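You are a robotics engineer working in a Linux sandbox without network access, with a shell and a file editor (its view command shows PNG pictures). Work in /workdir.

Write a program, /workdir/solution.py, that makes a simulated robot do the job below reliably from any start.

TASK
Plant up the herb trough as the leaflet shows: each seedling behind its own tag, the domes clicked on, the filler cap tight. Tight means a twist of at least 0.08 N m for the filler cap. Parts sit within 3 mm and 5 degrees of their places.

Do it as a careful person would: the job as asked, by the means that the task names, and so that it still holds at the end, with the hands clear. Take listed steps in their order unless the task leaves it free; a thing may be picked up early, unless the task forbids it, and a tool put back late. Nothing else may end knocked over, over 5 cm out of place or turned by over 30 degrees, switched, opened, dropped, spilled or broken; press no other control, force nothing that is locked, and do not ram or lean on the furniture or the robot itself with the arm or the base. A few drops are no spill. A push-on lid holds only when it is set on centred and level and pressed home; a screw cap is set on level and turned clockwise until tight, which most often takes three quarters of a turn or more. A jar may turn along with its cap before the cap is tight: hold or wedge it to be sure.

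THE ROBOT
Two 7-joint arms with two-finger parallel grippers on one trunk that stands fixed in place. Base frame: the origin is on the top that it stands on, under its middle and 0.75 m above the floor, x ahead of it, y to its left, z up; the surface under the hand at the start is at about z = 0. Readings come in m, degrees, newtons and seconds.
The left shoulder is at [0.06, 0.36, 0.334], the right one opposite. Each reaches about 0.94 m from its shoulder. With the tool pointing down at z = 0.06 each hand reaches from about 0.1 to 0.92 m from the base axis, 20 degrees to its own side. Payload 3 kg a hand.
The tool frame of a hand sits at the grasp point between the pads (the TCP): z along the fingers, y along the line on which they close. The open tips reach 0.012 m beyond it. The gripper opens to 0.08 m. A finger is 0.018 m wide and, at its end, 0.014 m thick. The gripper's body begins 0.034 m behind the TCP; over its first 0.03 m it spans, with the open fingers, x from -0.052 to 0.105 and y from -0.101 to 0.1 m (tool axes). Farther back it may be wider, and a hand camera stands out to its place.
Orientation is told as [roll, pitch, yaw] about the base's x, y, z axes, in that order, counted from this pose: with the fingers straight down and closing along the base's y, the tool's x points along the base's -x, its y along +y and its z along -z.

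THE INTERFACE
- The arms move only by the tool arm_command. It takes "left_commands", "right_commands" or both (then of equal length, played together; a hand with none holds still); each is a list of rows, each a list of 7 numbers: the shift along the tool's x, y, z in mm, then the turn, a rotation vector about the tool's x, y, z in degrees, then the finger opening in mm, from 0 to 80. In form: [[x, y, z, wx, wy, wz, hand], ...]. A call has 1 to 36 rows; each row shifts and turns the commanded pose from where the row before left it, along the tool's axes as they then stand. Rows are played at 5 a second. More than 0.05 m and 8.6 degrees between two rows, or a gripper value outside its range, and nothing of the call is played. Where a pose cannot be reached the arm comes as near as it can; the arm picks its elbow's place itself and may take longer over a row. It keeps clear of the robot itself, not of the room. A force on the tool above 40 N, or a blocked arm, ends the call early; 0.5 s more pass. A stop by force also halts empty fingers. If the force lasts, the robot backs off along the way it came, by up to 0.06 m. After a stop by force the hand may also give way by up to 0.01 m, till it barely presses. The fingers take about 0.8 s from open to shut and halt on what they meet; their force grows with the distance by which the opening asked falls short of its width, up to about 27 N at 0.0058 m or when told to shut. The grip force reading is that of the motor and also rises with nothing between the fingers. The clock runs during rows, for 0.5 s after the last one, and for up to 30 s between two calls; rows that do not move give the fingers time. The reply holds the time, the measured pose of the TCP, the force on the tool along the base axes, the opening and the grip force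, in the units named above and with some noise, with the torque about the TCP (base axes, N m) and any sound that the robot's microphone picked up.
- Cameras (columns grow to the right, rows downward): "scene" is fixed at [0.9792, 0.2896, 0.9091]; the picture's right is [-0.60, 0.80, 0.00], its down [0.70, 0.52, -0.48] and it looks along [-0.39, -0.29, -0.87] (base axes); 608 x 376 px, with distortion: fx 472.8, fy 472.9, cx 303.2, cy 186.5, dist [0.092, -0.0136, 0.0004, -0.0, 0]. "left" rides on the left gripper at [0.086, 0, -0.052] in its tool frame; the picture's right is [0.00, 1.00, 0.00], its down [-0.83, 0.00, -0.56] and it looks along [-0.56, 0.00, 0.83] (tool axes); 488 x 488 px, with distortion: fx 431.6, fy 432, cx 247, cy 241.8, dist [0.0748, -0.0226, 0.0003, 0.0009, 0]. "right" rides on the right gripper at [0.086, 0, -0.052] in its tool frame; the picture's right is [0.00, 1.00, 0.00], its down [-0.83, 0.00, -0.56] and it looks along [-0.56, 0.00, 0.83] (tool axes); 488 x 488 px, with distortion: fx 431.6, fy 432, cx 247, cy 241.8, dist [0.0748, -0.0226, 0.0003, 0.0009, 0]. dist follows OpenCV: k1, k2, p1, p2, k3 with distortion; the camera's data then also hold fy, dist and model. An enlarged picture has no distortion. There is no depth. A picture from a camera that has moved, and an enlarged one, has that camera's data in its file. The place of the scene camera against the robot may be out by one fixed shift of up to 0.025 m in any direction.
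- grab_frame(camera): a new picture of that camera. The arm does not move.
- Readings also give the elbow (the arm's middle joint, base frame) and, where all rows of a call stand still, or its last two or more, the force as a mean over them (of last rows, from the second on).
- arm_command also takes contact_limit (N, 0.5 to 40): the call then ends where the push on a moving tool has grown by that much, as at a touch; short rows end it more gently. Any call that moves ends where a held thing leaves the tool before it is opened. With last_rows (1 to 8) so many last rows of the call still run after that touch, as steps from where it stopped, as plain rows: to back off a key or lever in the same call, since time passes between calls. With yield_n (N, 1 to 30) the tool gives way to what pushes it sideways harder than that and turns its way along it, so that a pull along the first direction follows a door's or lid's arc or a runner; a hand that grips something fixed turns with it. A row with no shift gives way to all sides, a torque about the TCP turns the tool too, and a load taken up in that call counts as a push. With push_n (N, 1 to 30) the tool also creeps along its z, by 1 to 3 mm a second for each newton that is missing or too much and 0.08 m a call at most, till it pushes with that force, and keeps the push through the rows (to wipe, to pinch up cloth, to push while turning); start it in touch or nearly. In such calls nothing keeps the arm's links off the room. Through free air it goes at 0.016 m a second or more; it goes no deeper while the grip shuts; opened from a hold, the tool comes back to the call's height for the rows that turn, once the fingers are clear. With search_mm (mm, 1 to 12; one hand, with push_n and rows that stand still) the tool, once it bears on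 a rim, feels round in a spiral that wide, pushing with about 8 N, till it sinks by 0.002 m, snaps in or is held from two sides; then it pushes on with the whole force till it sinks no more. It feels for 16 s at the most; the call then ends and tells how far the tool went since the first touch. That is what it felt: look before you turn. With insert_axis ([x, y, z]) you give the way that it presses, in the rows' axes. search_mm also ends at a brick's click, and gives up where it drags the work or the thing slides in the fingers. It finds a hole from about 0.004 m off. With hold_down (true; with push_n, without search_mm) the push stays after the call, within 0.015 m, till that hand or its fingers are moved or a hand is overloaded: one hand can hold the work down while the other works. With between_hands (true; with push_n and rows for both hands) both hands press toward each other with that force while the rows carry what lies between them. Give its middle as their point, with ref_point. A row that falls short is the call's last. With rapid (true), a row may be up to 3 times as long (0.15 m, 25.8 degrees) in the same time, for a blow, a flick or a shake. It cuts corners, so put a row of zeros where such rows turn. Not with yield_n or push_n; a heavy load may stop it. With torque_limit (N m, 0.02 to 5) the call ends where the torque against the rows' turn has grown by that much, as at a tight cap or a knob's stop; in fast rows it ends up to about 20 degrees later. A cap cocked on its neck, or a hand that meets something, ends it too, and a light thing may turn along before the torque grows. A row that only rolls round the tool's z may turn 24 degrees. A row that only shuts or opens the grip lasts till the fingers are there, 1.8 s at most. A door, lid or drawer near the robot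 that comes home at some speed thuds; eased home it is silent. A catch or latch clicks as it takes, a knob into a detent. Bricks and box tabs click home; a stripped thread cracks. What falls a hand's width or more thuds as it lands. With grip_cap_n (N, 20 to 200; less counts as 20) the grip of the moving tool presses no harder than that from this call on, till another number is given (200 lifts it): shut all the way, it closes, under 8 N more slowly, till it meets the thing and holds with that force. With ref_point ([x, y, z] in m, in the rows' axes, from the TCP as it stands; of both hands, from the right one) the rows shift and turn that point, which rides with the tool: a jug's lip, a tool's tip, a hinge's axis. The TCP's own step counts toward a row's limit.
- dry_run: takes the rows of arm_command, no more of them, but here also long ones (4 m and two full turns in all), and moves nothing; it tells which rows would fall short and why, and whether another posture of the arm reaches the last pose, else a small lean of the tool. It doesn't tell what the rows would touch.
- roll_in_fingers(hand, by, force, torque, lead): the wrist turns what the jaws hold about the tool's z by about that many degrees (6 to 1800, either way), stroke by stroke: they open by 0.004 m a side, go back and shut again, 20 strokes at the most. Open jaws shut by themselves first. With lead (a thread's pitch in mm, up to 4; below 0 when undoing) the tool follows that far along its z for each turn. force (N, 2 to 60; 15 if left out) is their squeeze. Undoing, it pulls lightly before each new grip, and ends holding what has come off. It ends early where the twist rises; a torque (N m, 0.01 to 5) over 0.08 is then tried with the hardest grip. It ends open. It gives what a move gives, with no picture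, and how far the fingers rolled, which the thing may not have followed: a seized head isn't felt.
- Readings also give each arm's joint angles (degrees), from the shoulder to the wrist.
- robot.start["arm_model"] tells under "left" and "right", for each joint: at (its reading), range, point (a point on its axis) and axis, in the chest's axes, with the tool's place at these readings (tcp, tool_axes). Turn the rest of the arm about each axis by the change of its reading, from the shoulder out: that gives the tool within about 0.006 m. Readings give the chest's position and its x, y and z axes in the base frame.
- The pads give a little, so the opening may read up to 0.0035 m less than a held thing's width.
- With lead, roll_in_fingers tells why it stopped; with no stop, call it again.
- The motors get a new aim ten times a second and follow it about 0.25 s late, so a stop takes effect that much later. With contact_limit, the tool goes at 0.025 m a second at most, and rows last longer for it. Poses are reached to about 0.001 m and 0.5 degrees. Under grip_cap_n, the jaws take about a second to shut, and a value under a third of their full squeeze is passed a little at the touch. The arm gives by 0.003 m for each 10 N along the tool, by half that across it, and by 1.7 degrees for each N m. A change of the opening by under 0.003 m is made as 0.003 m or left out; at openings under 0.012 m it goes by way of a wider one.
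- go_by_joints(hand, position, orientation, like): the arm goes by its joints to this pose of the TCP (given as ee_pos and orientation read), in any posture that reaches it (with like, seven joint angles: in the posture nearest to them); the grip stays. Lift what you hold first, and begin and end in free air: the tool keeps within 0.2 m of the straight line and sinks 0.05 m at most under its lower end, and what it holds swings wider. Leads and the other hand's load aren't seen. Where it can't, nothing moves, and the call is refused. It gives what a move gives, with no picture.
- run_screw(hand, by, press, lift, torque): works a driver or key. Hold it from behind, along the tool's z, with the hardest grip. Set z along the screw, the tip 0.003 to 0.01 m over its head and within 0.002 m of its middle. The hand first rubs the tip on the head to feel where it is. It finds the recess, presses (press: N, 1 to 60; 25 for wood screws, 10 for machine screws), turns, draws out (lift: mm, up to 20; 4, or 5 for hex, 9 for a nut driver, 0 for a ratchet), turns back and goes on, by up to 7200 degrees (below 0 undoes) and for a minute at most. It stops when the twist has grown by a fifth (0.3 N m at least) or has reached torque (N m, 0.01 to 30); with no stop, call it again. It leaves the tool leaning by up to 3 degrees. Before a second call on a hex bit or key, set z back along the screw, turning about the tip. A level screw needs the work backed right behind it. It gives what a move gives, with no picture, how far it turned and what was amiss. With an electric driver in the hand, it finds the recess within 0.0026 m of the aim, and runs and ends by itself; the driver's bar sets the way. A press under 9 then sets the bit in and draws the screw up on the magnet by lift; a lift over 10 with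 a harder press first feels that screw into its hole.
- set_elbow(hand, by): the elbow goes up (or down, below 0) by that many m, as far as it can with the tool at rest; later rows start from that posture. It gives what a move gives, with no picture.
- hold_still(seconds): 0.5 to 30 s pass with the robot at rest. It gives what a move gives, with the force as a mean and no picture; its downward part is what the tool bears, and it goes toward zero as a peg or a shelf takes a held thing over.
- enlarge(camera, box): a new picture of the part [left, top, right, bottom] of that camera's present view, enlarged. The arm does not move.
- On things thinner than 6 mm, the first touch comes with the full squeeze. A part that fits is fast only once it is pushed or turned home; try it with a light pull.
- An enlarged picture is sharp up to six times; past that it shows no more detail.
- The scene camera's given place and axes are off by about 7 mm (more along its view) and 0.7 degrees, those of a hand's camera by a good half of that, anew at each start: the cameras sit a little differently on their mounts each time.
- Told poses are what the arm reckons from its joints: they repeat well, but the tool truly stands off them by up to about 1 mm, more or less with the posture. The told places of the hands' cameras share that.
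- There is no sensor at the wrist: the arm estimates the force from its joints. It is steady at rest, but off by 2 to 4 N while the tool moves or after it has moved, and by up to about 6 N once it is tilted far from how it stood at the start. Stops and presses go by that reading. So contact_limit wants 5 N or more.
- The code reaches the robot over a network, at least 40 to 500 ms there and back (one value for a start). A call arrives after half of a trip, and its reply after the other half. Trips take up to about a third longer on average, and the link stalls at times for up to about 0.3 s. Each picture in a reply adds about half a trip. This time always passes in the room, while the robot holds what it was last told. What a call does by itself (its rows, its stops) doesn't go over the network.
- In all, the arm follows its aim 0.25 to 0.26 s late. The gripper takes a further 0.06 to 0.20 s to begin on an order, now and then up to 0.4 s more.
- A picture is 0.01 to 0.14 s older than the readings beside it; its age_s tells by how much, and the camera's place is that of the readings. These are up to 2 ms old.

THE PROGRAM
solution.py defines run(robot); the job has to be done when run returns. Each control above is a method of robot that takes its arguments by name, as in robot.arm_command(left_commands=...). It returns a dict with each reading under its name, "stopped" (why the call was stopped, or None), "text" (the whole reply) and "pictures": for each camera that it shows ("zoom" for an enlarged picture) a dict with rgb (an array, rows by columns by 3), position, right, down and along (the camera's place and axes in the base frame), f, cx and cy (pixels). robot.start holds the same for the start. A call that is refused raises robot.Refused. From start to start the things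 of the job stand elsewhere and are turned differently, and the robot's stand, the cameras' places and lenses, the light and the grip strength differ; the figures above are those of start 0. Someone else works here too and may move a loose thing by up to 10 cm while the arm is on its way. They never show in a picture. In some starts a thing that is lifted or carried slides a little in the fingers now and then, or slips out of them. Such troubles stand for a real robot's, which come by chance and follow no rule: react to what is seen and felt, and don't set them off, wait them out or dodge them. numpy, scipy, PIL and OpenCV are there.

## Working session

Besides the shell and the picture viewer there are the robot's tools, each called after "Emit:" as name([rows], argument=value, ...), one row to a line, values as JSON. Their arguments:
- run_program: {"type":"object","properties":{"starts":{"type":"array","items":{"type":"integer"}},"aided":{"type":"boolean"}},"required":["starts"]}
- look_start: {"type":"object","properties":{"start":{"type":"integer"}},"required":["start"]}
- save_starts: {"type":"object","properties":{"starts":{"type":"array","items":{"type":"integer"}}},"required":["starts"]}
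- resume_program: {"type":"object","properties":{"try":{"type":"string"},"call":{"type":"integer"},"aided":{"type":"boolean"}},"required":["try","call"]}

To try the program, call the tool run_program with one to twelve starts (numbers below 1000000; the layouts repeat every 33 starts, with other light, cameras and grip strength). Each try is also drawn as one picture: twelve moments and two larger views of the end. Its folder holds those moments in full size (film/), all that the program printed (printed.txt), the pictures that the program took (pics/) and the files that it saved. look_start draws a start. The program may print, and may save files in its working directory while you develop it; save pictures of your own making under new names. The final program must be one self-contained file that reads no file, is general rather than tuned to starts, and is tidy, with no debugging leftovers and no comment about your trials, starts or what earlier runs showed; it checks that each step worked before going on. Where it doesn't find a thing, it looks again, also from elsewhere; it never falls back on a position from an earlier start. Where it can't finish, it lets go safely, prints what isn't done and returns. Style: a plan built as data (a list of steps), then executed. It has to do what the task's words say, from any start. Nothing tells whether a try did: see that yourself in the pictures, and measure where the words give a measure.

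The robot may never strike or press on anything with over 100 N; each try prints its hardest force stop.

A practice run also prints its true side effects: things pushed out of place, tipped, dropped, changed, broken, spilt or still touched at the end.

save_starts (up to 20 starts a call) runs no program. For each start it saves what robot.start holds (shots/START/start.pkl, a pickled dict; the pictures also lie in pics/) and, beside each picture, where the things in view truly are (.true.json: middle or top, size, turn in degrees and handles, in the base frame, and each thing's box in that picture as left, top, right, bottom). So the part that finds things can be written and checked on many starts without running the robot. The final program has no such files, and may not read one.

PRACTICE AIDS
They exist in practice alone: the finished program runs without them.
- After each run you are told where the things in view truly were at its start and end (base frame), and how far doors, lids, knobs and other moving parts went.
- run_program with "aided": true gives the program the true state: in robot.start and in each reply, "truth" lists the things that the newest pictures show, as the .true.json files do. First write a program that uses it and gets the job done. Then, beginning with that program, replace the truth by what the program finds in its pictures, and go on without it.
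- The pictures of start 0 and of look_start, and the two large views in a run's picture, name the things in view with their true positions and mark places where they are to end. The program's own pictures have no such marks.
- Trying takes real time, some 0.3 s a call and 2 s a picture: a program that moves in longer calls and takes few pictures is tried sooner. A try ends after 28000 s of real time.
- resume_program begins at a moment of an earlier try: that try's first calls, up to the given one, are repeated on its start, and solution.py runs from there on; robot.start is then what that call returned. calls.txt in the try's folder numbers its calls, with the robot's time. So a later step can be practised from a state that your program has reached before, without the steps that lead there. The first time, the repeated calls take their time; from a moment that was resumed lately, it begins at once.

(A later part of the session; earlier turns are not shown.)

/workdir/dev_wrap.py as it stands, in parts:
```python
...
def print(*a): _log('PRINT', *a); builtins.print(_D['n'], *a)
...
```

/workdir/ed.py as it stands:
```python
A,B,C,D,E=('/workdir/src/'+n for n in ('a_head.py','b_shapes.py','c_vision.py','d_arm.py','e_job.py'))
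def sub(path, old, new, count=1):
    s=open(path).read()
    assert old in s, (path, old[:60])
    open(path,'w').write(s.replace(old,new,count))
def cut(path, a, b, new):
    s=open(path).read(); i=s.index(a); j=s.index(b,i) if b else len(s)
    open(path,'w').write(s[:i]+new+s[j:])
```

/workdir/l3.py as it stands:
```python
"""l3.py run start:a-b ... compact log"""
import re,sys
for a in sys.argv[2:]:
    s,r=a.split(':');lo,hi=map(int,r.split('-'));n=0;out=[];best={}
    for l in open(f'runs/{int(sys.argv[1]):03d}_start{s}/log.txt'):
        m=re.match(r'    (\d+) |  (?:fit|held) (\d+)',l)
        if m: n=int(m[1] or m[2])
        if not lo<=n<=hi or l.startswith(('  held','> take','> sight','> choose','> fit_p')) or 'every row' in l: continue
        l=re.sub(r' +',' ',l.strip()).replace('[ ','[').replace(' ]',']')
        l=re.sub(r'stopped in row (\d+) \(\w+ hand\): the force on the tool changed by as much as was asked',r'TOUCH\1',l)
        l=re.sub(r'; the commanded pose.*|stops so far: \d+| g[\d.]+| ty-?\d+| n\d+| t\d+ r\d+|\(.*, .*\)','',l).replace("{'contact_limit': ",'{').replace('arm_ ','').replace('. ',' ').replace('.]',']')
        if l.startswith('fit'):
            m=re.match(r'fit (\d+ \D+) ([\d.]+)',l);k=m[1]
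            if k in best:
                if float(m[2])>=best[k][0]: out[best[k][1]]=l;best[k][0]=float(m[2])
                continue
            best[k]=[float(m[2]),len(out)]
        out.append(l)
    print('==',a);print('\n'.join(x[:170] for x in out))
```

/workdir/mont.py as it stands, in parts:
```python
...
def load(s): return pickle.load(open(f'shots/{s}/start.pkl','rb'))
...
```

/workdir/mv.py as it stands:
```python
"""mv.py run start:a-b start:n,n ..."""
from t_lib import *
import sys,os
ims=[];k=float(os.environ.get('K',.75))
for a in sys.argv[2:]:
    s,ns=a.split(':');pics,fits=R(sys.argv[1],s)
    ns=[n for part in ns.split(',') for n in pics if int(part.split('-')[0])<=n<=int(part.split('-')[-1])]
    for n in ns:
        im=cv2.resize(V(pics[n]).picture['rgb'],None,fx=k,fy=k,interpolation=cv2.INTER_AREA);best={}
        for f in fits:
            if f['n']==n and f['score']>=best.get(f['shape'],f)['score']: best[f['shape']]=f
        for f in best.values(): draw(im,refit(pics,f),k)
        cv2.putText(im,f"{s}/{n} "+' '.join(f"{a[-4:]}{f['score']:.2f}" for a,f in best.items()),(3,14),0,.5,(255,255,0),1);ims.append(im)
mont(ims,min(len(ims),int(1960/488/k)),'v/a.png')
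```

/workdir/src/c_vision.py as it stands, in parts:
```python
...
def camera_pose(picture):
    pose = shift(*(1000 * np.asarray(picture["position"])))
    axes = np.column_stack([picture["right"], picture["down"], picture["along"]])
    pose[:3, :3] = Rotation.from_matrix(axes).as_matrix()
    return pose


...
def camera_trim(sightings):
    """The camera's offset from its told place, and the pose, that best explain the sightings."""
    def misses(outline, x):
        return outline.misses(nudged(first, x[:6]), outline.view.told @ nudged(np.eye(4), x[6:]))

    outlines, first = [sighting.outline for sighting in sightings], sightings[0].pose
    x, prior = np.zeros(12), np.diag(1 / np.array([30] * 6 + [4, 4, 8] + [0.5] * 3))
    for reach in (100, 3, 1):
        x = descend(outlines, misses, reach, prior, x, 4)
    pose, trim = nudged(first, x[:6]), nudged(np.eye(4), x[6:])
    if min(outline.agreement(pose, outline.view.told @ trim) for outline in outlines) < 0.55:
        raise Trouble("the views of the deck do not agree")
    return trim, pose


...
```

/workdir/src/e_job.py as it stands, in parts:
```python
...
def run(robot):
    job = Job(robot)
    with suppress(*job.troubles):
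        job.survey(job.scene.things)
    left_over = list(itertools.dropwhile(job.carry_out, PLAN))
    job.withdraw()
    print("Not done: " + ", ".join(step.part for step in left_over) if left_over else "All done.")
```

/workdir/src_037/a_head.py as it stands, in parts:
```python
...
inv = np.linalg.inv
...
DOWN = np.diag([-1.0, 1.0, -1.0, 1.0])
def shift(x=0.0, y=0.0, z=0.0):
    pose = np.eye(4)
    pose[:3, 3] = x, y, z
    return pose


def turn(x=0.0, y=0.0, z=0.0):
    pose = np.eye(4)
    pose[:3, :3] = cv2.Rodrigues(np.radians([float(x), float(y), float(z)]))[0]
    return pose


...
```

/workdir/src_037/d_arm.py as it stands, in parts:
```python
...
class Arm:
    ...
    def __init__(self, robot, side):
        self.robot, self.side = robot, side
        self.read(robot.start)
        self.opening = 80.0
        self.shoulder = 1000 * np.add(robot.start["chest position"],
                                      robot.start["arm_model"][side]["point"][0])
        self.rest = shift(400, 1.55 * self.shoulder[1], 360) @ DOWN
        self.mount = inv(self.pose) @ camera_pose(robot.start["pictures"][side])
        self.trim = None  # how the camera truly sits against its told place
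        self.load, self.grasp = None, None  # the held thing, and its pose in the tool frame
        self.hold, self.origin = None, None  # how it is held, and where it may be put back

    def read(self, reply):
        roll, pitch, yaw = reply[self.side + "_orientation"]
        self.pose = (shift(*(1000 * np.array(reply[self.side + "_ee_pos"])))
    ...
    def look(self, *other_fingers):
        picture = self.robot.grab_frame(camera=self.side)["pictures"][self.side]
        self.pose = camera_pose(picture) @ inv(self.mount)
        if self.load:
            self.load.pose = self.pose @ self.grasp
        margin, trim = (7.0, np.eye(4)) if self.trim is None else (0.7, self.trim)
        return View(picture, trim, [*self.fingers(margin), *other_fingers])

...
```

Emit:
run_program(starts=[21,23,25,26,1,8,17,12,2,7], aided=true)

```text
start 21: the program ran to its end; ended at 3003 s after 859 calls; force stops 0; side effects: herb basil on the floor; herb dome0 on the floor; picture: runs/040_start21/film.png
truly, at the start (base frame, m): herb trough middle [0.513, -0.085, 0.031], turned 96.0 degrees; pot deck middle [0.46, -0.515, 0.024], turned 18.0 degrees; wick pot middle [0.651, -0.139, 0.027], turned -59.0 degrees; basil seedling middle [0.551, 0.232, 0.036], turned 90.0 degrees; basil tag middle [0.63, 0.317, 0.025], turned 90.0 degrees; wick pot middle [0.491, -0.355, 0.032], turned 84.0 degrees; chive seedling middle [0.55, 0.317, 0.038], turned 90.0 degrees; chive tag middle [0.631, 0.147, 0.025], turned 90.0 degrees; wick pot middle [0.209, -0.361, 0.027], turned 148.0 degrees; red kale seedling middle [0.551, 0.147, 0.035], turned 90.0 degrees; red kale tag middle [0.631, 0.232, 0.025], turned 90.0 degrees; filler cap middle [0.499, -0.287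, 0.013], turned 84.0 degrees; clear dome middle [0.456, 0.146, 0.047], turned 90.0 degrees; clear dome middle [0.456, 0.231, 0.047], turned 90.0 degrees; clear dome middle [0.455, 0.316, 0.047], turned 90.0 degrees; parts tray middle [0.541, 0.232, 0.012], turned 90.0 degrees
truly, at the end (base frame, m): herb trough middle [0.512, -0.085, 0.031], turned 96.0 degrees; pot deck middle [0.511, -0.084, 0.067], turned 96.0 degrees; wick pot middle [0.512, -0.174, 0.048], turned -38.0 degrees; basil seedling middle [0.826, 0.243, -0.733], turned -13.0 degrees; wick pot middle [0.506, -0.105, 0.048], turned 134.0 degrees; chive tag middle [0.631, 0.147, 0.025], turned 90.0 degrees; wick pot middle [0.499, -0.035, 0.048], turned -131.0 degrees; red kale seedling middle [0.499, -0.036, 0.078], turned 162.0 degrees; red kale tag middle [0.631, 0.232, 0.025], turned 90.0 degrees; filler cap middle [0.46, -0.339, 0.013], turned 19.0 degrees; clear dome middle [0.527, 0.201, 0.034], turned 80.0 degrees; clear dome middle [0.466, 0.256, 0.047], turned 78.0 degrees; orange walking shorts middle [0.309, 0.612, 0.028], its own corners (two of the hem, then the upper outer ends) [[0.275, 0.639, 0.001], [0.273, 0.544, 0.001], [0.257, 0.533, 0.044], [0.248, 0.661, 0.011]], the middle of its top edge [0.291, 0.53, 0.051], 22% lying open; folded shorts middle [0.586, 0.62, 0.024], turned 85.0 degrees; parts tray middle [0.487, -0.391, 0.007], turned 84.0 degrees; folded shorts middle [0.606, 0.633, 0.008], turned 82.0 degrees
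62 pot: the pot is not where it was
133 pot: the hand met something on its way to the pot
194 DEV DROP 5 0.69
195 basil seedling: dropped
273 basil seedling: the basil seedling has slipped out of the fingers
290 basil seedling: the basil seedling is out of reach
306 basil seedling: the basil seedling is out of reach
323 basil seedling: the basil seedling is out of reach
323 FAILED 5
343 DEV DROP 6 0.55
344 chive seedling: dropped
363 chive seedling: the chive seedling is out of reach
380 chive seedling: the chive seedling is out of reach
396 chive seedling: the chive seedling is out of reach
412 chive seedling: the chive seedling is out of reach
412 FAILED 6
431 DEV DROP 7 0.20
432 red kale seedling: dropped
482 DEV DROP 11 0.90
483 dome: dropped
504 dome: the dome is not where it was
625 dome: the dome is not to be seen
643 dome: stopped in row 5 (left hand): the held thing left the tool; the commanded pose is now the measured one
759 dome: the dome is not to be seen
759 FAILED 11
774 DEV DROP 12 0.30
775 dome: dropped
801 dome: the dome is not where it was
823 dome: the dome is not where it was
841 dome: the dome is out of reach
857 dome: the dome is out of reach
857 FAILED 12
859 All done.

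start 23: the program ran to its end; ended at 1813 s after 695 calls; force stops 0; side effects: none; picture: runs/040_start23/film.png
truly, at the start (base frame, m): herb trough middle [0.503, -0.065, 0.031], turned 97.0 degrees; pot deck middle [0.466, -0.524, 0.022], turned 25.0 degrees; wick pot middle [0.699, -0.204, 0.027], turned -81.0 degrees; basil seedling middle [0.554, 0.248, 0.036], turned 85.0 degrees; basil tag middle [0.641, 0.326, 0.025], turned 85.0 degrees; wick pot middle [0.483, -0.341, 0.032], turned 87.0 degrees; chive seedling middle [0.574, 0.343, 0.038], turned -173.0 degrees; chive tag middle [0.626, 0.157, 0.025], turned 85.0 degrees; wick pot middle [0.565, -0.316, 0.032], turned -168.0 degrees; red kale seedling middle [0.547, 0.164, 0.035], turned 85.0 degrees; red kale tag middle [0.634, 0.241, 0.025], turned 85.0 degrees; filler cap middle [0.487, -0.272, 0.013], turned 87.0 degrees; clear dome middle [0.452, 0.172, 0.047], turned 85.0 degrees; clear dome middle [0.459, 0.257, 0.047], turned 85.0 degrees; clear dome middle [0.467, 0.341, 0.047], turned 85.0 degrees; parts tray middle [0.544, 0.249, 0.012], turned 85.0 degrees
truly, at the end (base frame, m): herb trough middle [0.503, -0.065, 0.031], turned 97.0 degrees; pot deck middle [0.503, -0.064, 0.067], turned 97.0 degrees; wick pot middle [0.506, -0.154, 0.048], turned -61.0 degrees; basil seedling middle [0.482, 0.096, 0.017], turned 85.0 degrees; basil tag middle [0.641, 0.326, 0.025], turned 85.0 degrees; wick pot middle [0.488, -0.015, 0.048], turned 145.0 degrees; chive seedling middle [0.497, -0.085, 0.081], turned 168.0 degrees; chive tag middle [0.626, 0.157, 0.025], turned 85.0 degrees; wick pot middle [0.497, -0.084, 0.048], turned -144.0 degrees; red kale seedling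 middle [0.488, -0.014, 0.078], turned 105.0 degrees; red kale tag middle [0.634, 0.241, 0.025], turned 85.0 degrees; filler cap middle [0.52, -0.36, 0.013], turned 68.0 degrees; clear dome middle [0.424, -0.108, 0.029], turned 3.0 degrees; clear dome middle [0.506, -0.154, 0.105], turned -41.0 degrees; clear dome middle [0.469, 0.31, 0.047], turned 75.0 degrees; orange walking shorts middle [0.313, 0.624, 0.028], its own corners (two of the hem, then the upper outer ends) [[0.278, 0.651, 0.001], [0.278, 0.556, 0.001], [0.263, 0.544, 0.044], [0.252, 0.672, 0.011]], the middle of its top edge [0.297, 0.542, 0.051], 22% lying open
152 DEV DROP 5 0.43
153 basil seedling: dropped
232 basil seedling: the basil seedling has slipped out of the fingers
255 basil seedling: the basil seedling is not where it was
274 basil seedling: the basil seedling is out of reach
291 basil seedling: the basil seedling is out of reach
291 FAILED 5
310 DEV DROP 6 0.72
311 chive seedling: dropped
439 DEV DROP 7 0.83
440 red kale seedling: dropped
495 red kale seedling: the red kale seedling does not sit in its place
547 DEV DROP 11 0.69
548 dome: dropped
565 dome: the dome is out of reach
609 DEV DROP 12 0.28
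610 dome: dropped
641 dome: the fingers did not close on the dome
658 dome: the dome is out of reach
674 dome: the dome is out of reach
691 dome: the dome is out of reach
692 FAILED 12
695 All done.

start 25: the program ran to its end; ended at 1612 s after 559 calls; force stops 0; side effects: none; picture: runs/040_start25/film.png
truly, at the start (base frame, m): herb trough middle [0.525, -0.008, 0.031], turned 85.0 degrees; pot deck middle [0.497, -0.406, 0.025], turned 180.0 degrees; wick pot middle [0.655, -0.158, 0.027], turned -145.0 degrees; basil seedling middle [0.519, 0.312, 0.036], turned 89.0 degrees; basil tag middle [0.6, 0.396, 0.025], turned 89.0 degrees; wick pot middle [0.532, -0.277, 0.032], turned 88.0 degrees; chive seedling middle [0.522, 0.38, 0.038], turned 152.0 degrees; chive tag middle [0.599, 0.226, 0.025], turned 89.0 degrees; wick pot middle [0.412, -0.239, 0.032], turned 72.0 degrees; red kale seedling middle [0.533, 0.232, 0.035], turned -51.0 degrees; red kale tag middle [0.599, 0.311, 0.025], turned 89.0 degrees; filler cap middle [0.534, -0.208, 0.013], turned 88.0 degrees; clear dome middle [0.424, 0.228, 0.047], turned 89.0 degrees; clear dome middle [0.424, 0.313, 0.047], turned 89.0 degrees; clear dome middle [0.425, 0.398, 0.047], turned 89.0 degrees; herb trough leaflet middle [0.227, -0.037, 0.133], turned 87.0 degrees
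truly, at the end (base frame, m): herb trough middle [0.525, -0.008, 0.031], turned 85.0 degrees; pot deck middle [0.525, -0.008, 0.067], turned 84.0 degrees; wick pot middle [0.507, -0.097, 0.048], turned -118.0 degrees; basil seedling middle [0.508, -0.097, 0.079], turned 49.0 degrees; basil tag middle [0.6, 0.396, 0.025], turned 89.0 degrees; wick pot middle [0.522, 0.042, 0.048], turned 160.0 degrees; chive seedling middle [0.522, 0.38, 0.038], turned 151.0 degrees; chive tag middle [0.599, 0.226, 0.025], turned 89.0 degrees; wick pot middle [0.514, -0.027, 0.048], turned 109.0 degrees; red kale seedling middle [0.522, 0.042, 0.078], turned -10.0 degrees; red kale tag middle [0.599, 0.311, 0.025], turned 89.0 degrees; filler cap middle [0.534, -0.208, 0.013], turned 88.0 degrees; clear dome middle [0.41, 0.132, 0.029], turned -168.0 degrees; clear dome middle [0.507, -0.097, 0.105], turned -43.0 degrees; clear dome middle [0.514, -0.027, 0.105], turned 80.0 degrees; folded shorts middle [0.515, 0.705, 0.024], turned 91.0 degrees
145 DEV DROP 5 0.75
146 basil seedling: dropped
209 DEV DROP 6 0.12
210 chive seedling: dropped
230 chive seedling: the chive seedling is out of reach
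246 chive seedling: the chive seedling is out of reach
262 chive seedling: the chive seedling is out of reach
278 chive seedling: the chive seedling is out of reach
278 FAILED 6
294 DEV DROP 7 0.80
295 red kale seedling: dropped
380 DEV DROP 11 0.57
381 dome: dropped
442 dome: the hand met something on its way to the dome
498 DEV DROP 12 0.45
499 dome: dropped
559 All done.

start 26: the program ran to its end; ended at 1482 s after 626 calls; force stops 0; side effects: none; picture: runs/040_start26/film.png
truly, at the start (base frame, m): herb trough middle [0.525, -0.067, 0.031], turned 88.0 degrees; pot deck middle [0.5, -0.483, 0.025], turned 21.0 degrees; wick pot middle [0.636, -0.346, 0.032], turned 93.0 degrees; basil seedling middle [0.562, 0.261, 0.036], turned 81.0 degrees; basil tag middle [0.655, 0.332, 0.025], turned 81.0 degrees; wick pot middle [0.546, -0.35, 0.032], turned 93.0 degrees; chive seedling middle [0.56, 0.338, 0.038], turned -21.0 degrees; chive tag middle [0.627, 0.164, 0.025], turned 81.0 degrees; wick pot middle [0.438, -0.299, 0.032], turned 58.0 degrees; red kale seedling middle [0.548, 0.177, 0.035], turned 81.0 degrees; red kale tag middle [0.641, 0.248, 0.025], turned 81.0 degrees; filler cap middle [0.526, -0.271, 0.013], turned -57.0 degrees; clear dome middle [0.455, 0.193, 0.047], turned 81.0 degrees; clear dome middle [0.468, 0.277, 0.047], turned 81.0 degrees; clear dome middle [0.482, 0.361, 0.047], turned 81.0 degrees; parts tray middle [0.552, 0.263, 0.012], turned 81.0 degrees
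truly, at the end (base frame, m): herb trough middle [0.525, -0.067, 0.031], turned 88.0 degrees; pot deck middle [0.525, -0.066, 0.067], turned 88.0 degrees; wick pot middle [0.519, -0.016, 0.048], turned 104.0 degrees; basil seedling middle [0.517, -0.085, 0.079], turned 28.0 degrees; basil tag middle [0.655, 0.333, 0.025], turned 81.0 degrees; wick pot middle [0.516, -0.085, 0.048], turned 106.0 degrees; chive seedling middle [0.574, 0.104, 0.016], turned -93.0 degrees; chive tag middle [0.628, 0.165, 0.025], turned 81.0 degrees; wick pot middle [0.513, -0.156, 0.048], turned 105.0 degrees; red kale seedling middle [0.519, -0.015, 0.078], turned 45.0 degrees; red kale tag middle [0.642, 0.25, 0.025], turned 81.0 degrees; filler cap middle [0.56, -0.36, 0.013], turned -98.0 degrees; clear dome middle [0.513, -0.156, 0.105], turned 41.0 degrees; clear dome middle [0.516, -0.085, 0.105], turned 94.0 degrees; clear dome middle [0.483, 0.361, 0.047], turned 81.0 degrees; orange walking shorts middle [0.269, 0.609, 0.028], its own corners (two of the hem, then the upper outer ends) [[0.231, 0.632, 0.001], [0.24, 0.538, 0.001], [0.226, 0.525, 0.044], [0.203, 0.652, 0.011]], the middle of its top edge [0.26, 0.526, 0.051], 22% lying open
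154 DEV DROP 5 0.32
155 basil seedling: dropped
210 basil seedling: the basil seedling is out of reach
226 basil seedling: the basil seedling is out of reach
277 basil seedling: the fingers did not close on the basil seedling
294 basil seedling: the basil seedling is out of reach
294 FAILED 5
314 DEV DROP 6 0.53
315 chive seedling: dropped
453 DEV DROP 7 0.15
454 red kale seedling: dropped
503 DEV DROP 11 0.54
504 dome: dropped
565 DEV DROP 12 0.38
566 dome: dropped
626 All done.

start 1: the program ran to its end; ended at 643 s after 276 calls; force stops 0; side effects: none; picture: runs/040_start1/film.png
truly, at the start (base frame, m): herb trough middle [0.511, -0.012, 0.031], turned 94.0 degrees; pot deck middle [0.495, -0.427, 0.025], turned 17.0 degrees; wick pot middle [0.666, -0.019, 0.027], turned -61.0 degrees; basil seedling middle [0.539, 0.303, 0.036], turned 81.0 degrees; basil tag middle [0.632, 0.374, 0.025], turned 81.0 degrees; wick pot middle [0.535, -0.285, 0.032], turned 95.0 degrees; chive seedling middle [0.546, 0.395, 0.038], turned -113.0 degrees; chive tag middle [0.605, 0.206, 0.025], turned 81.0 degrees; wick pot middle [0.449, -0.279, 0.032], turned 68.0 degrees; red kale seedling middle [0.526, 0.219, 0.035], turned 81.0 degrees; red kale tag middle [0.618, 0.29, 0.025], turned 81.0 degrees; filler cap middle [0.529, -0.217, 0.013], turned 95.0 degrees; clear dome middle [0.432, 0.234, 0.047], turned 81.0 degrees; clear dome middle [0.445, 0.318, 0.047], turned 81.0 degrees; clear dome middle [0.459, 0.402, 0.047], turned 81.0 degrees; parts tray middle [0.529, 0.304, 0.012], turned 81.0 degrees
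truly, at the end (base frame, m): herb trough middle [0.511, -0.012, 0.031], turned 94.0 degrees; pot deck middle [0.508, -0.052, 0.073], turned 86.0 degrees; wick pot middle [0.666, -0.019, 0.027], turned -61.0 degrees; basil seedling middle [0.539, 0.303, 0.036], turned 81.0 degrees; basil tag middle [0.632, 0.374, 0.025], turned 81.0 degrees; wick pot middle [0.535, -0.285, 0.032], turned 95.0 degrees; chive seedling middle [0.546, 0.395, 0.038], turned -113.0 degrees; chive tag middle [0.605, 0.206, 0.025], turned 81.0 degrees; wick pot middle [0.449, -0.279, 0.032], turned 68.0 degrees; red kale seedling middle [0.526, 0.219, 0.035], turned 81.0 degrees; red kale tag middle [0.618, 0.29, 0.025], turned 81.0 degrees; filler cap middle [0.529, -0.217, 0.013], turned 95.0 degrees; clear dome middle [0.432, 0.234, 0.047], turned 81.0 degrees; clear dome middle [0.445, 0.318, 0.047], turned 81.0 degrees; clear dome middle [0.459, 0.402, 0.047], turned 81.0 degrees; orange walking shorts middle [0.259, 0.672, 0.028], its own corners (two of the hem, then the upper outer ends) [[0.222, 0.696, 0.001], [0.229, 0.602, 0.001], [0.215, 0.589, 0.044], [0.194, 0.715, 0.011]], the middle of its top edge [0.249, 0.589, 0.051], 22% lying open
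37 DEV DROP 0 0.77
38 deck: dropped
122 deck: the left hand fell short of its goal
186 deck: the left hand fell short of its goal
250 deck: the left hand fell short of its goal
272 deck: the hand met something on its way to the deck
276 Not done: deck, filler cap, pot, pot, pot, basil seedling, chive seedling, red kale seedling, basil tag, chive tag, red kale tag, dome, dome, dome

start 8: the program ran to its end; ended at 935 s after 340 calls; force stops 0; side effects: none; picture: runs/040_start8/film.png
truly, at the start (base frame, m): herb trough middle [0.544, -0.035, 0.031], turned 80.0 degrees; pot deck middle [0.442, -0.47, 0.023], turned -162.0 degrees; wick pot middle [0.627, -0.305, 0.032], turned -111.0 degrees; basil seedling middle [0.566, 0.293, 0.036], turned 93.0 degrees; basil tag middle [0.642, 0.381, 0.025], turned 93.0 degrees; wick pot middle [0.532, -0.309, 0.032], turned 82.0 degrees; chive seedling middle [0.562, 0.378, 0.038], turned 93.0 degrees; chive tag middle [0.649, 0.211, 0.025], turned 93.0 degrees; wick pot middle [0.443, -0.296, 0.032], turned 82.0 degrees; red kale seedling middle [0.569, 0.208, 0.035], turned 93.0 degrees; red kale tag middle [0.646, 0.296, 0.025], turned 93.0 degrees; filler cap middle [0.542, -0.24, 0.013], turned 82.0 degrees; clear dome middle [0.475, 0.204, 0.047], turned 93.0 degrees; clear dome middle [0.471, 0.289, 0.047], turned 93.0 degrees; clear dome middle [0.467, 0.373, 0.047], turned 93.0 degrees; herb trough leaflet middle [0.231, -0.054, 0.133], turned 80.0 degrees
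truly, at the end (base frame, m): herb trough middle [0.544, -0.035, 0.031], turned 80.0 degrees; pot deck middle [0.544, -0.048, 0.073], turned 84.0 degrees; wick pot middle [0.627, -0.305, 0.032], turned -111.0 degrees; basil seedling middle [0.566, 0.293, 0.036], turned 93.0 degrees; basil tag middle [0.642, 0.381, 0.025], turned 93.0 degrees; wick pot middle [0.532, -0.309, 0.032], turned 82.0 degrees; chive seedling middle [0.562, 0.378, 0.038], turned 93.0 degrees; chive tag middle [0.649, 0.211, 0.025], turned 93.0 degrees; wick pot middle [0.443, -0.296, 0.032], turned 82.0 degrees; red kale seedling middle [0.569, 0.208, 0.035], turned 93.0 degrees; red kale tag middle [0.646, 0.296, 0.025], turned 93.0 degrees; filler cap middle [0.542, -0.24, 0.013], turned 82.0 degrees; clear dome middle [0.475, 0.204, 0.047], turned 93.0 degrees; clear dome middle [0.471, 0.289, 0.047], turned 93.0 degrees; clear dome middle [0.467, 0.373, 0.047], turned 93.0 degrees; orange walking shorts middle [0.29, 0.642, 0.028], its own corners (two of the hem, then the upper outer ends) [[0.254, 0.667, 0.001], [0.258, 0.573, 0.001], [0.244, 0.56, 0.044], [0.227, 0.688, 0.011]], the middle of its top edge [0.278, 0.56, 0.051], 22% lying open
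38 DEV DROP 0 0.87
39 deck: dropped
140 deck: the trough is not to be seen
219 deck: the trough is not to be seen
247 deck: the deck has slipped out of the fingers
337 deck: the trough is not to be seen
340 Not done: deck, filler cap, pot, pot, pot, basil seedling, chive seedling, red kale seedling, basil tag, chive tag, red kale tag, dome, dome, dome

start 17: the program ran to its end; ended at 512 s after 196 calls; force stops 0; side effects: none; picture: runs/040_start17/film.png
truly, at the start (base frame, m): herb trough middle [0.526, -0.058, 0.031], turned 76.0 degrees; pot deck middle [0.466, -0.509, 0.023], turned -178.0 degrees; wick pot middle [0.416, -0.342, 0.032], turned -125.0 degrees; basil seedling middle [0.583, 0.267, 0.036], turned 85.0 degrees; basil tag middle [0.67, 0.345, 0.025], turned 85.0 degrees; wick pot middle [0.504, -0.338, 0.032], turned 89.0 degrees; chive seedling middle [0.602, 0.357, 0.038], turned 142.0 degrees; chive tag middle [0.655, 0.176, 0.025], turned 85.0 degrees; wick pot middle [0.713, -0.105, 0.027], turned 128.0 degrees; red kale seedling middle [0.575, 0.183, 0.035], turned 85.0 degrees; red kale tag middle [0.663, 0.26, 0.025], turned 85.0 degrees; filler cap middle [0.505, -0.269, 0.013], turned 89.0 degrees; clear dome middle [0.481, 0.191, 0.047], turned 85.0 degrees; clear dome middle [0.488, 0.276, 0.047], turned 85.0 degrees; clear dome middle [0.496, 0.36, 0.047], turned 85.0 degrees; parts tray middle [0.573, 0.268, 0.012], turned 85.0 degrees
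truly, at the end (base frame, m): herb trough middle [0.526, -0.059, 0.031], turned 76.0 degrees; pot deck middle [0.527, -0.059, 0.067], turned 77.0 degrees; wick pot middle [0.416, -0.342, 0.032], turned -125.0 degrees; basil seedling middle [0.583, 0.267, 0.036], turned 85.0 degrees; basil tag middle [0.67, 0.345, 0.025], turned 85.0 degrees; wick pot middle [0.504, -0.338, 0.032], turned 89.0 degrees; chive seedling middle [0.602, 0.357, 0.038], turned 142.0 degrees; chive tag middle [0.655, 0.176, 0.025], turned 85.0 degrees; wick pot middle [0.713, -0.105, 0.027], turned 128.0 degrees; red kale seedling middle [0.575, 0.183, 0.035], turned 85.0 degrees; red kale tag middle [0.663, 0.26, 0.025], turned 85.0 degrees; filler cap middle [0.544, 0.048, 0.069], turned 2.0 degrees; clear dome middle [0.481, 0.191, 0.047], turned 85.0 degrees; clear dome middle [0.488, 0.276, 0.047], turned 85.0 degrees; clear dome middle [0.496, 0.36, 0.047], turned 85.0 degrees; orange walking shorts middle [0.342, 0.636, 0.028], its own corners (two of the hem, then the upper outer ends) [[0.308, 0.663, 0.001], [0.306, 0.569, 0.001], [0.291, 0.557, 0.044], [0.282, 0.685, 0.011]], the middle of its top edge [0.325, 0.555, 0.051], 22% lying open
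37 DEV DROP 0 0.20
38 deck: dropped
111 DEV DROP 1 0.34
112 filler cap: dropped
196 All done.

start 12: the program ran to its end; ended at 682 s after 247 calls; force stops 0; side effects: none; picture: runs/040_start12/film.png
truly, at the start (base frame, m): herb trough middle [0.503, -0.052, 0.031], turned 80.0 degrees; pot deck middle [0.407, -0.454, 0.025], turned -179.0 degrees; wick pot middle [0.581, -0.338, 0.032], turned 84.0 degrees; basil seedling middle [0.536, 0.293, 0.036], turned 83.0 degrees; basil tag middle [0.626, 0.367, 0.025], turned 83.0 degrees; wick pot middle [0.492, -0.329, 0.032], turned 84.0 degrees; chive seedling middle [0.562, 0.373, 0.038], turned 173.0 degrees; chive tag middle [0.605, 0.199, 0.025], turned 83.0 degrees; wick pot middle [0.641, -0.13, 0.027], turned 162.0 degrees; red kale seedling middle [0.526, 0.208, 0.035], turned 83.0 degrees; red kale tag middle [0.615, 0.283, 0.025], turned 83.0 degrees; filler cap middle [0.499, -0.26, 0.013], turned 84.0 degrees; clear dome middle [0.431, 0.22, 0.047], turned 83.0 degrees; clear dome middle [0.442, 0.304, 0.047], turned 83.0 degrees; clear dome middle [0.452, 0.389, 0.047], turned 83.0 degrees; parts tray middle [0.526, 0.294, 0.012], turned 83.0 degrees
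truly, at the end (base frame, m): herb trough middle [0.504, -0.052, 0.031], turned 79.0 degrees; pot deck middle [0.504, -0.053, 0.067], turned 80.0 degrees; wick pot middle [0.581, -0.338, 0.032], turned 84.0 degrees; basil seedling middle [0.536, 0.293, 0.036], turned 83.0 degrees; basil tag middle [0.626, 0.367, 0.025], turned 83.0 degrees; wick pot middle [0.42, -0.291, 0.028], turned 32.0 degrees; chive seedling middle [0.562, 0.373, 0.038], turned 173.0 degrees; chive tag middle [0.605, 0.199, 0.025], turned 83.0 degrees; wick pot middle [0.641, -0.13, 0.027], turned 162.0 degrees; red kale seedling middle [0.526, 0.208, 0.035], turned 83.0 degrees; red kale tag middle [0.615, 0.283, 0.025], turned 83.0 degrees; filler cap middle [0.516, 0.055, 0.069], turned 93.0 degrees; clear dome middle [0.431, 0.22, 0.047], turned 83.0 degrees; clear dome middle [0.442, 0.304, 0.047], turned 83.0 degrees; clear dome middle [0.452, 0.389, 0.047], turned 83.0 degrees; orange walking shorts middle [0.303, 0.646, 0.028], its own corners (two of the hem, then the upper outer ends) [[0.268, 0.673, 0.001], [0.267, 0.578, 0.001], [0.252, 0.567, 0.044], [0.242, 0.695, 0.011]], the middle of its top edge [0.286, 0.564, 0.051], 22% lying open
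37 DEV DROP 0 0.18
38 deck: dropped
110 DEV DROP 1 0.28
111 filler cap: dropped
247 All done.

start 2: the program ran to its end; ended at 1120 s after 479 calls; force stops 0; side effects: none; picture: runs/040_start2/film.png
truly, at the start (base frame, m): herb trough middle [0.494, -0.006, 0.031], turned 97.0 degrees; pot deck middle [0.473, -0.361, 0.024], turned -83.0 degrees; wick pot middle [0.68, -0.277, 0.032], turned -96.0 degrees; basil seedling middle [0.498, 0.3, 0.036], turned 93.0 degrees; basil tag middle [0.574, 0.388, 0.025], turned 93.0 degrees; wick pot middle [0.567, -0.268, 0.032], turned 97.0 degrees; chive seedling middle [0.494, 0.384, 0.038], turned 93.0 degrees; chive tag middle [0.582, 0.218, 0.025], turned 93.0 degrees; wick pot middle [0.372, -0.133, 0.027], turned -108.0 degrees; red kale seedling middle [0.502, 0.215, 0.035], turned 93.0 degrees; red kale tag middle [0.578, 0.303, 0.025], turned 93.0 degrees; filler cap middle [0.558, -0.199, 0.013], turned 97.0 degrees; clear dome middle [0.407, 0.21, 0.047], turned 93.0 degrees; clear dome middle [0.403, 0.295, 0.047], turned 93.0 degrees; clear dome middle [0.4, 0.38, 0.047], turned 93.0 degrees; parts tray middle [0.488, 0.299, 0.012], turned 93.0 degrees
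truly, at the end (base frame, m): herb trough middle [0.494, -0.006, 0.031], turned 97.0 degrees; pot deck middle [0.484, -0.088, 0.073], turned 60.0 degrees; wick pot middle [0.68, -0.277, 0.032], turned -96.0 degrees; basil seedling middle [0.498, 0.3, 0.036], turned 93.0 degrees; basil tag middle [0.574, 0.388, 0.025], turned 93.0 degrees; wick pot middle [0.567, -0.268, 0.032], turned 97.0 degrees; chive seedling middle [0.494, 0.384, 0.038], turned 93.0 degrees; chive tag middle [0.582, 0.218, 0.025], turned 93.0 degrees; wick pot middle [0.372, -0.133, 0.027], turned -108.0 degrees; red kale seedling middle [0.502, 0.215, 0.035], turned 93.0 degrees; red kale tag middle [0.578, 0.303, 0.025], turned 93.0 degrees; filler cap middle [0.558, -0.199, 0.013], turned 97.0 degrees; clear dome middle [0.407, 0.21, 0.047], turned 93.0 degrees; clear dome middle [0.403, 0.295, 0.047], turned 93.0 degrees; clear dome middle [0.4, 0.38, 0.047], turned 93.0 degrees; folded shorts middle [0.435, 0.703, 0.024], turned 98.0 degrees
47 DEV DROP 0 0.71
48 deck: dropped
202 deck: the trough is not to be seen
298 deck: the left hand fell short of its goal
372 deck: the left hand fell short of its goal
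467 deck: the left hand fell short of its goal
479 Not done: deck, filler cap, pot, pot, pot, basil seedling, chive seedling, red kale seedling, basil tag, chive tag, red kale tag, dome, dome, dome

start 7: the program ran to its end; ended at 772 s after 279 calls; force stops 0; side effects: none; picture: runs/040_start7/film.png
truly, at the start (base frame, m): herb trough middle [0.489, 0.003, 0.031], turned 93.0 degrees; pot deck middle [0.419, -0.398, 0.025], turned 4.0 degrees; wick pot middle [0.645, -0.035, 0.027], turned -175.0 degrees; basil seedling middle [0.527, 0.313, 0.036], turned 88.0 degrees; basil tag middle [0.61, 0.395, 0.025], turned 88.0 degrees; wick pot middle [0.514, -0.276, 0.032], turned 87.0 degrees; chive seedling middle [0.53, 0.398, 0.038], turned 88.0 degrees; chive tag middle [0.605, 0.225, 0.025], turned 88.0 degrees; wick pot middle [0.438, -0.199, 0.032], turned 66.0 degrees; red kale seedling middle [0.538, 0.245, 0.035], turned 142.0 degrees; red kale tag middle [0.607, 0.31, 0.025], turned 88.0 degrees; filler cap middle [0.517, -0.207, 0.013], turned 87.0 degrees; clear dome middle [0.43, 0.23, 0.047], turned 88.0 degrees; clear dome middle [0.432, 0.315, 0.047], turned 88.0 degrees; clear dome middle [0.435, 0.4, 0.047], turned 88.0 degrees; parts tray middle [0.517, 0.313, 0.012], turned 88.0 degrees
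truly, at the end (base frame, m): herb trough middle [0.489, 0.004, 0.031], turned 94.0 degrees; pot deck middle [0.489, 0.004, 0.067], turned 94.0 degrees; wick pot middle [0.645, -0.035, 0.027], turned -175.0 degrees; basil seedling middle [0.527, 0.313, 0.036], turned 88.0 degrees; basil tag middle [0.61, 0.395, 0.025], turned 88.0 degrees; wick pot middle [0.545, -0.321, 0.032], turned 110.0 degrees; chive seedling middle [0.53, 0.398, 0.038], turned 88.0 degrees; chive tag middle [0.605, 0.225, 0.025], turned 88.0 degrees; wick pot middle [0.398, -0.206, 0.028], turned 153.0 degrees; red kale seedling middle [0.538, 0.245, 0.035], turned 142.0 degrees; red kale tag middle [0.607, 0.31, 0.025], turned 88.0 degrees; filler cap middle [0.47, 0.045, 0.021], turned -73.0 degrees; clear dome middle [0.43, 0.23, 0.047], turned 88.0 degrees; clear dome middle [0.432, 0.315, 0.047], turned 88.0 degrees; clear dome middle [0.435, 0.4, 0.047], turned 88.0 degrees; folded shorts middle [0.508, 0.709, 0.024], turned 91.0 degrees
38 deck: stopped in row 3 (right hand): the held thing left the tool; the commanded pose is now the measured one
57 DEV DROP 0 0.43
58 deck: dropped
170 DEV DROP 1 0.70
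171 filler cap: dropped
250 filler cap: the left hand fell short of its goal
259 filler cap: the left hand fell short of its goal
268 filler cap: the left hand fell short of its goal
277 filler cap: the left hand fell short of its goal
277 FAILED 1
279 All done.
```

```bash
cd /workdir; python l3.py 40 8:64-84 1:116-123 | grep -v "go_b\|dry" | cut -c1-150; K=.6 python mv.py 40 8:74-84
```

```text
== 8:64-84
65 r 23 [399.5 -557.7 359.9] [0.1 0.2 0.2] F [0.2 1.5 0.9] w79.6 j-16
66 l 26 [550 -59.9 239] [0 25.2 -55.2] F [-0.8 0.4 0] w80.0 j28
fit 67 deck 1.00 0.95 [541.9 -48.5 57.8] y83.5 l[0 0.5] d [0 -0 0] ERR [-1 -0.5 -8.2] tt0
69 l 23 [503.1 -63.1 207.5] [0 0.4 19.6] F [-0.2 -0.8 -0.7] w80.0 j-4
fit 70 deck 0.98 0.88 [546.3 -47.6 58.3] y83.4 l[-0.3 0.3] d [-0 0 0] ERR [3.3 0.5 -7.7] tt0
71 l 33 [571.3 -15.2 207.1] [0 -0.2 -130.2] F [-1.1 -1.6 -0.6] w80.0 j14
fit 72 deck 0.99 0.88 [539.7 -50.6 58.8] y83.3 l[0.3 0.2] d [0 0 -0] ERR [-3.3 -2.6 -7.2] tt0
73 l 22 [531.3 -31.7 320.3] [0.4 20 -55.5] F [-1.1 1.2 -2] w80.0 j6
fit 74 deck 1.00 1.00 [541.8 -49.1 57.9] y83.4 l[-0.1 0.4] d [-0.2 -3.2 -18.3] ERR [-1.1 -1.1 -8.1] tt0
trims []
> pick left deck at3 lean0
77 l 17 [535.8 -32.4 136] [-0.1 0.6 -6.3] F [-0.4 -0.2 -0.7] w29.9 j1
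fit 78 deck 0.98 0.50 [542.5 -48.2 65.9] y83.4 l[0 0.1] d [0 -0 -0] ERR [-0.5 -0.2 -0.1] tt0
79 l 8 {8} [536 -32.5 104.5] [-0.2 -0.1 -6.4] F [-1.6 0.3 -0.6] w29.9 j0
fit 80 deck 0.97 0.37 [543.2 -48.3 65.1] y83.5 l[0 -0.2] d [-5.6 1.5 5.5] ERR [0.2 -0.3 -0.9] tt0
81 l 6 {8} [536.1 -32.6 81.2] [-0.1 0 -6.9] F [-2.5 -0.1 0.1] w29.9 j-1
82 l 3 [536.1 -32.5 81.3] [-0.1 0 -6.9] F [-2.7 0 0.6] w4.6 j-1
83 l 6 {30} [536.1 -32.4 103.1] [-0.1 0 -6.9] F [-0.7 -1.9 -3.5] w4.6 j-1
84 l 3 [536.1 -32.7 126.1] [-0.1 0 -6.9] F [-1 -1.8 -4.9] w4.6 j-1
== 1:116-123
116 l 9 [524.4 306.3 306] [0.2 14.2 -6.6] F [1.5 -2.2 1] w79.9 j-6
118 l 10 [359.4 226 306.8] [0 14.6 -23.8] F [2.1 -0.9 1.1] w79.9 j0
120 l 12 [495.9 429 306] [0.1 14 8.8] F [1.4 -1.2 -0.3] w79.9 j-15
missing ['trough']
122 l 33 [423.5 -343.1 353.2] [-1.5 -5.1 -59.4] F [1 0.1 -0.2] w79.9 j15 left hand out of reach, approached as far as the arm can: row 27 (row 27: the
PRINT deck: the left hand fell short of its goal
> recover
fit 123 deck 0.66 0.24 [410.5 -571.9 348.1] y90.6 l[-0.3 0.4] d [-0 -0.1 5.8] ERR [-0.5 0.2 0.1] tt0
> put_back right
> set_down right
```

View /workdir/v/a.png

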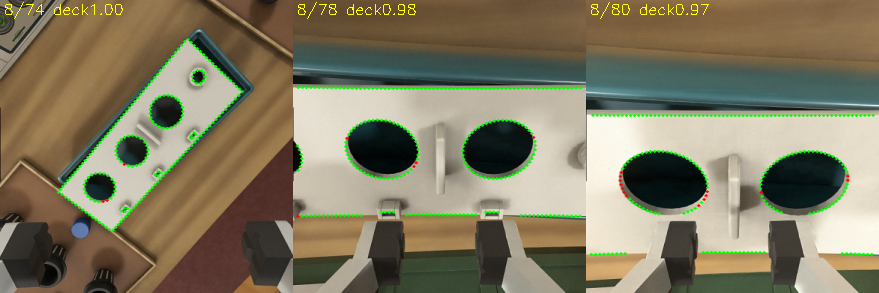

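```bash
cd /workdir && python - <<'E'
from ed import *
sub(D,'''        self.read(robot.start)
        self.opening = 80.0
''','''        self.load, self.grasp = None, None  # the held thing, and its pose in the tool frame
        self.hold, self.origin = None, None  # how it is held, and where it may be put back
        self.read(robot.start)
        self.opening = 80.0
''')
sub(D,'''told place
        self.load, self.grasp = None, None  # the held thing, and its pose in the tool frame
        self.hold, self.origin = None, None  # how it is held, and where it may be put back

    def read(self, reply):
        roll, pitch, yaw = reply[self.side + "_orientation"]
        self.pose = (shift(*(1000 * np.array(reply[self.side + "_ee_pos"])))
                     @ turn(z=yaw) @ turn(y=pitch) @ turn(x=roll) @ DOWN)
''','''told place

    def arrive(self, pose):
        self.pose = pose
        if self.load:
            self.load.pose = pose @ self.grasp

    def read(self, reply):
        roll, pitch, yaw = reply[self.side + "_orientation"]
        self.arrive(shift(*(1000 * np.array(reply[self.side + "_ee_pos"])))
                    @ turn(z=yaw) @ turn(y=pitch) @ turn(x=roll) @ DOWN)
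''')
sub(D,'''        self.pose = camera_pose(picture) @ inv(self.mount)
        if self.load:
            self.load.pose = self.pose @ self.grasp
''','''        self.arrive(camera_pose(picture) @ inv(self.mount))
''')
E
cat > l4.py <<'E'
"""l4.py run start:a-b : very compact story"""
import re,sys,subprocess
t=subprocess.run(['python','l3.py',*sys.argv[1:]],capture_output=True,text=True).stdout
for l in t.split('\n'):
    if re.match(r'\d+ (go_b|dry)|SAVE|> recover|> inspect|missing|fit \d+ deck|scene .* None',l): continue
    if re.match(r'\d+ [lr] ',l) and 'TOUCH' not in l and 'stopped' not in l: continue
    print(re.sub(r' d \[.*?\]| y-?[\d.]+(?= l)| F \[.*?\]| j-?\d+','',l)[:130])
E
python l4.py 40 25:210-230 21:195-290 23:153-256
```

```text
== 25:210-230
PRINT chive seedling: dropped
fit 212 pinched 0.21 0.84 [515.5 -28.1 151.7] l[-0.1 0.2] ERR [5.6 69.9 104.2] tt0
fit 223 basil seedling 0.76 0.36 [516.9 -21.3 43.9] l[16.1 -4.1] ERR [4.7 68 -4.9] tt0
> make_room chive seedling
PRINT chive seedling: the chive seedling is out of reach
== 21:195-290
PRINT basil seedling: dropped
fit 197 pinched 0.13 0.94 [515.5 -176.3 143.6] l[0 0] ERR [-35.5 -323.3 140.1] tt0
fit 207 basil seedling 0.80 0.31 [518.4 -167 44.1] l[19.2 -7.6] ERR [-36.7 -324.4 38.6] tt0
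> make_room basil seedling
> pick right filler cap at8 lean0
fit 217 filler cap 1.00 1.00 [498.6 -286.7 4.3] l[-0.2 -0] ERR [-0.4 0.3 -0.7] tt0
fit 219 filler cap 1.00 1.00 [498.5 -286.7 4.3] l[-0.6 -0.1] ERR [-0.5 0.4 -0.7] tt0
fit 224 filler cap 0.92 0.69 [497 -286.3 50] l[-0.3 0.1] ERR [-1 -0.3 -1] tt0
> set_down right
fit 226 filler cap 1.00 0.69 [460.3 -339.6 39.4] l[0.7 0.1] ERR [0.3 0.3 -0.6] tt1
fit 228 filler cap 1.00 0.69 [460.4 -340.3 15.1] l[0.3 -0.2] ERR [0.4 -0.3 -0.9] tt1
230 r 18 {6} [460 -339.3 24.9] [-0.4 0 30] w28.6 hardest press of base, trunk or arm so far: 38 N |  | TOUCH16
scene filler cap [459.5 -340.4 2.9] l[0.1 0.3]
scene basil seedling [500.2 -167.2 45.4] l[18.9 26.3]
fit 240 basil seedling 0.74 0.35 [504.2 -161 52.4] l[34.2 25.8] ERR [-33.8 -325.1 40.5] tt0
> pick right basil seedling at28.5 lean0
fit 250 basil seedling 0.71 0.19 [501.7 -168.2 46.1] l[35.5 24.4] ERR [-37.1 -332.9 34.1] tt0
fit 253 basil seedling 0.45 0.25 [513.3 -182.1 41.2] l[35.6 19.3] ERR [-27.9 -347 30.2] tt0
254 r 7 {8} [523.1 -197 81] [-0.7 -43 124.4] w48.0 hardest press of base, trunk or arm so far: 38 N |  | TOUCH7
fit 273 pinched 0.28 0.85 [503.1 -167.8 91.6] l[42.3 27.9] ERR [-34.5 -335.2 76.6] tt0
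PRINT basil seedling: the basil seedling has slipped out of the fingers
fit 284 basil seedling 0.73 0.14 [499.6 -162.8 61.6] l[59.3 54.4] ERR [-30.4 -332.7 31.9] tt0
> make_room basil seedling
PRINT basil seedling: the basil seedling is out of reach
== 23:153-256
PRINT basil seedling: dropped
fit 155 pinched 0.24 0.92 [507.4 -154.7 143.6] l[0.4 -0.2] ERR [19.3 -247.9 158.1] tt90
fit 167 basil seedling 0.73 0.36 [505.3 -165.4 45.1] l[-24.6 1.6] ERR [20.1 -246.3 56.8] tt90
> make_room basil seedling
> pick right filler cap at8 lean0
fit 178 filler cap 1.00 1.00 [486.7 -272.1 3.9] l[-0.2 0.3] ERR [-0.3 -0.1 -1.1] tt0
fit 180 filler cap 1.00 1.00 [486.8 -272.3 4.2] l[-0.2 0.6] ERR [-0.2 -0.2 -0.8] tt0
fit 185 filler cap 1.00 0.71 [486.3 -271.7 49.2] l[0.2 0.4] ERR [-0.6 0.3 -0.8] tt0
> set_down right
fit 187 filler cap 0.99 0.71 [520.1 -359.9 40.4] l[-0 0] ERR [0.1 0.1 -0.6] tt1
fit 189 filler cap 1.00 0.71 [520.2 -359.5 15.6] l[-0.1 0] ERR [0.2 0.5 -1.4] tt1
191 r 17 {6} [519.4 -359.7 25.2] [-0.1 -0.2 30] w28.8 TOUCH14
scene filler cap [520 -359.4 4.1] l[-0.2 0]
scene basil seedling [516.5 -139.8 48.9] l[31.2 -17]
fit 201 basil seedling 0.75 0.46 [506.7 -135.7 53] l[45.5 -2.4] ERR [21.5 -254.2 58] tt90
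> pick right basil seedling at28.5 lean0
fit 211 basil seedling 0.61 0.40 [500.6 -144.5 55.4] l[44.2 -10.6] ERR [11.4 -267.3 60.5] tt90
fit 214 basil seedling 0.65 0.60 [491.4 -150.3 62.1] l[28.6 -4.2] ERR [5.2 -265.4 72.7] tt90
fit 232 pinched 0.54 0.81 [490.1 -145.6 111.5] l[33.1 -3.9] ERR [4 -260.8 120.8] tt90
PRINT basil seedling: the basil seedling has slipped out of the fingers
fit 243 basil seedling 0.53 0.40 [518.8 -149.1 65.9] l[27 -74.5] ERR [6.7 -260.6 54.8] tt90
> make_room basil seedling
> pick right basil seedling at28.5 lean40
fit 253 basil seedling 0.38 0.83 [508.3 -158.4 62.8] l[31.5 -74.5] ERR [-2.4 -265.5 50.8] tt90
fit 255 basil seedling 0.25 0.49 [516.9 -145.2 63.6] l[28 -74.2] ERR [4.9 -258.1 52.5] tt90
PRINT basil seedling: the basil seedling is not where it was
```

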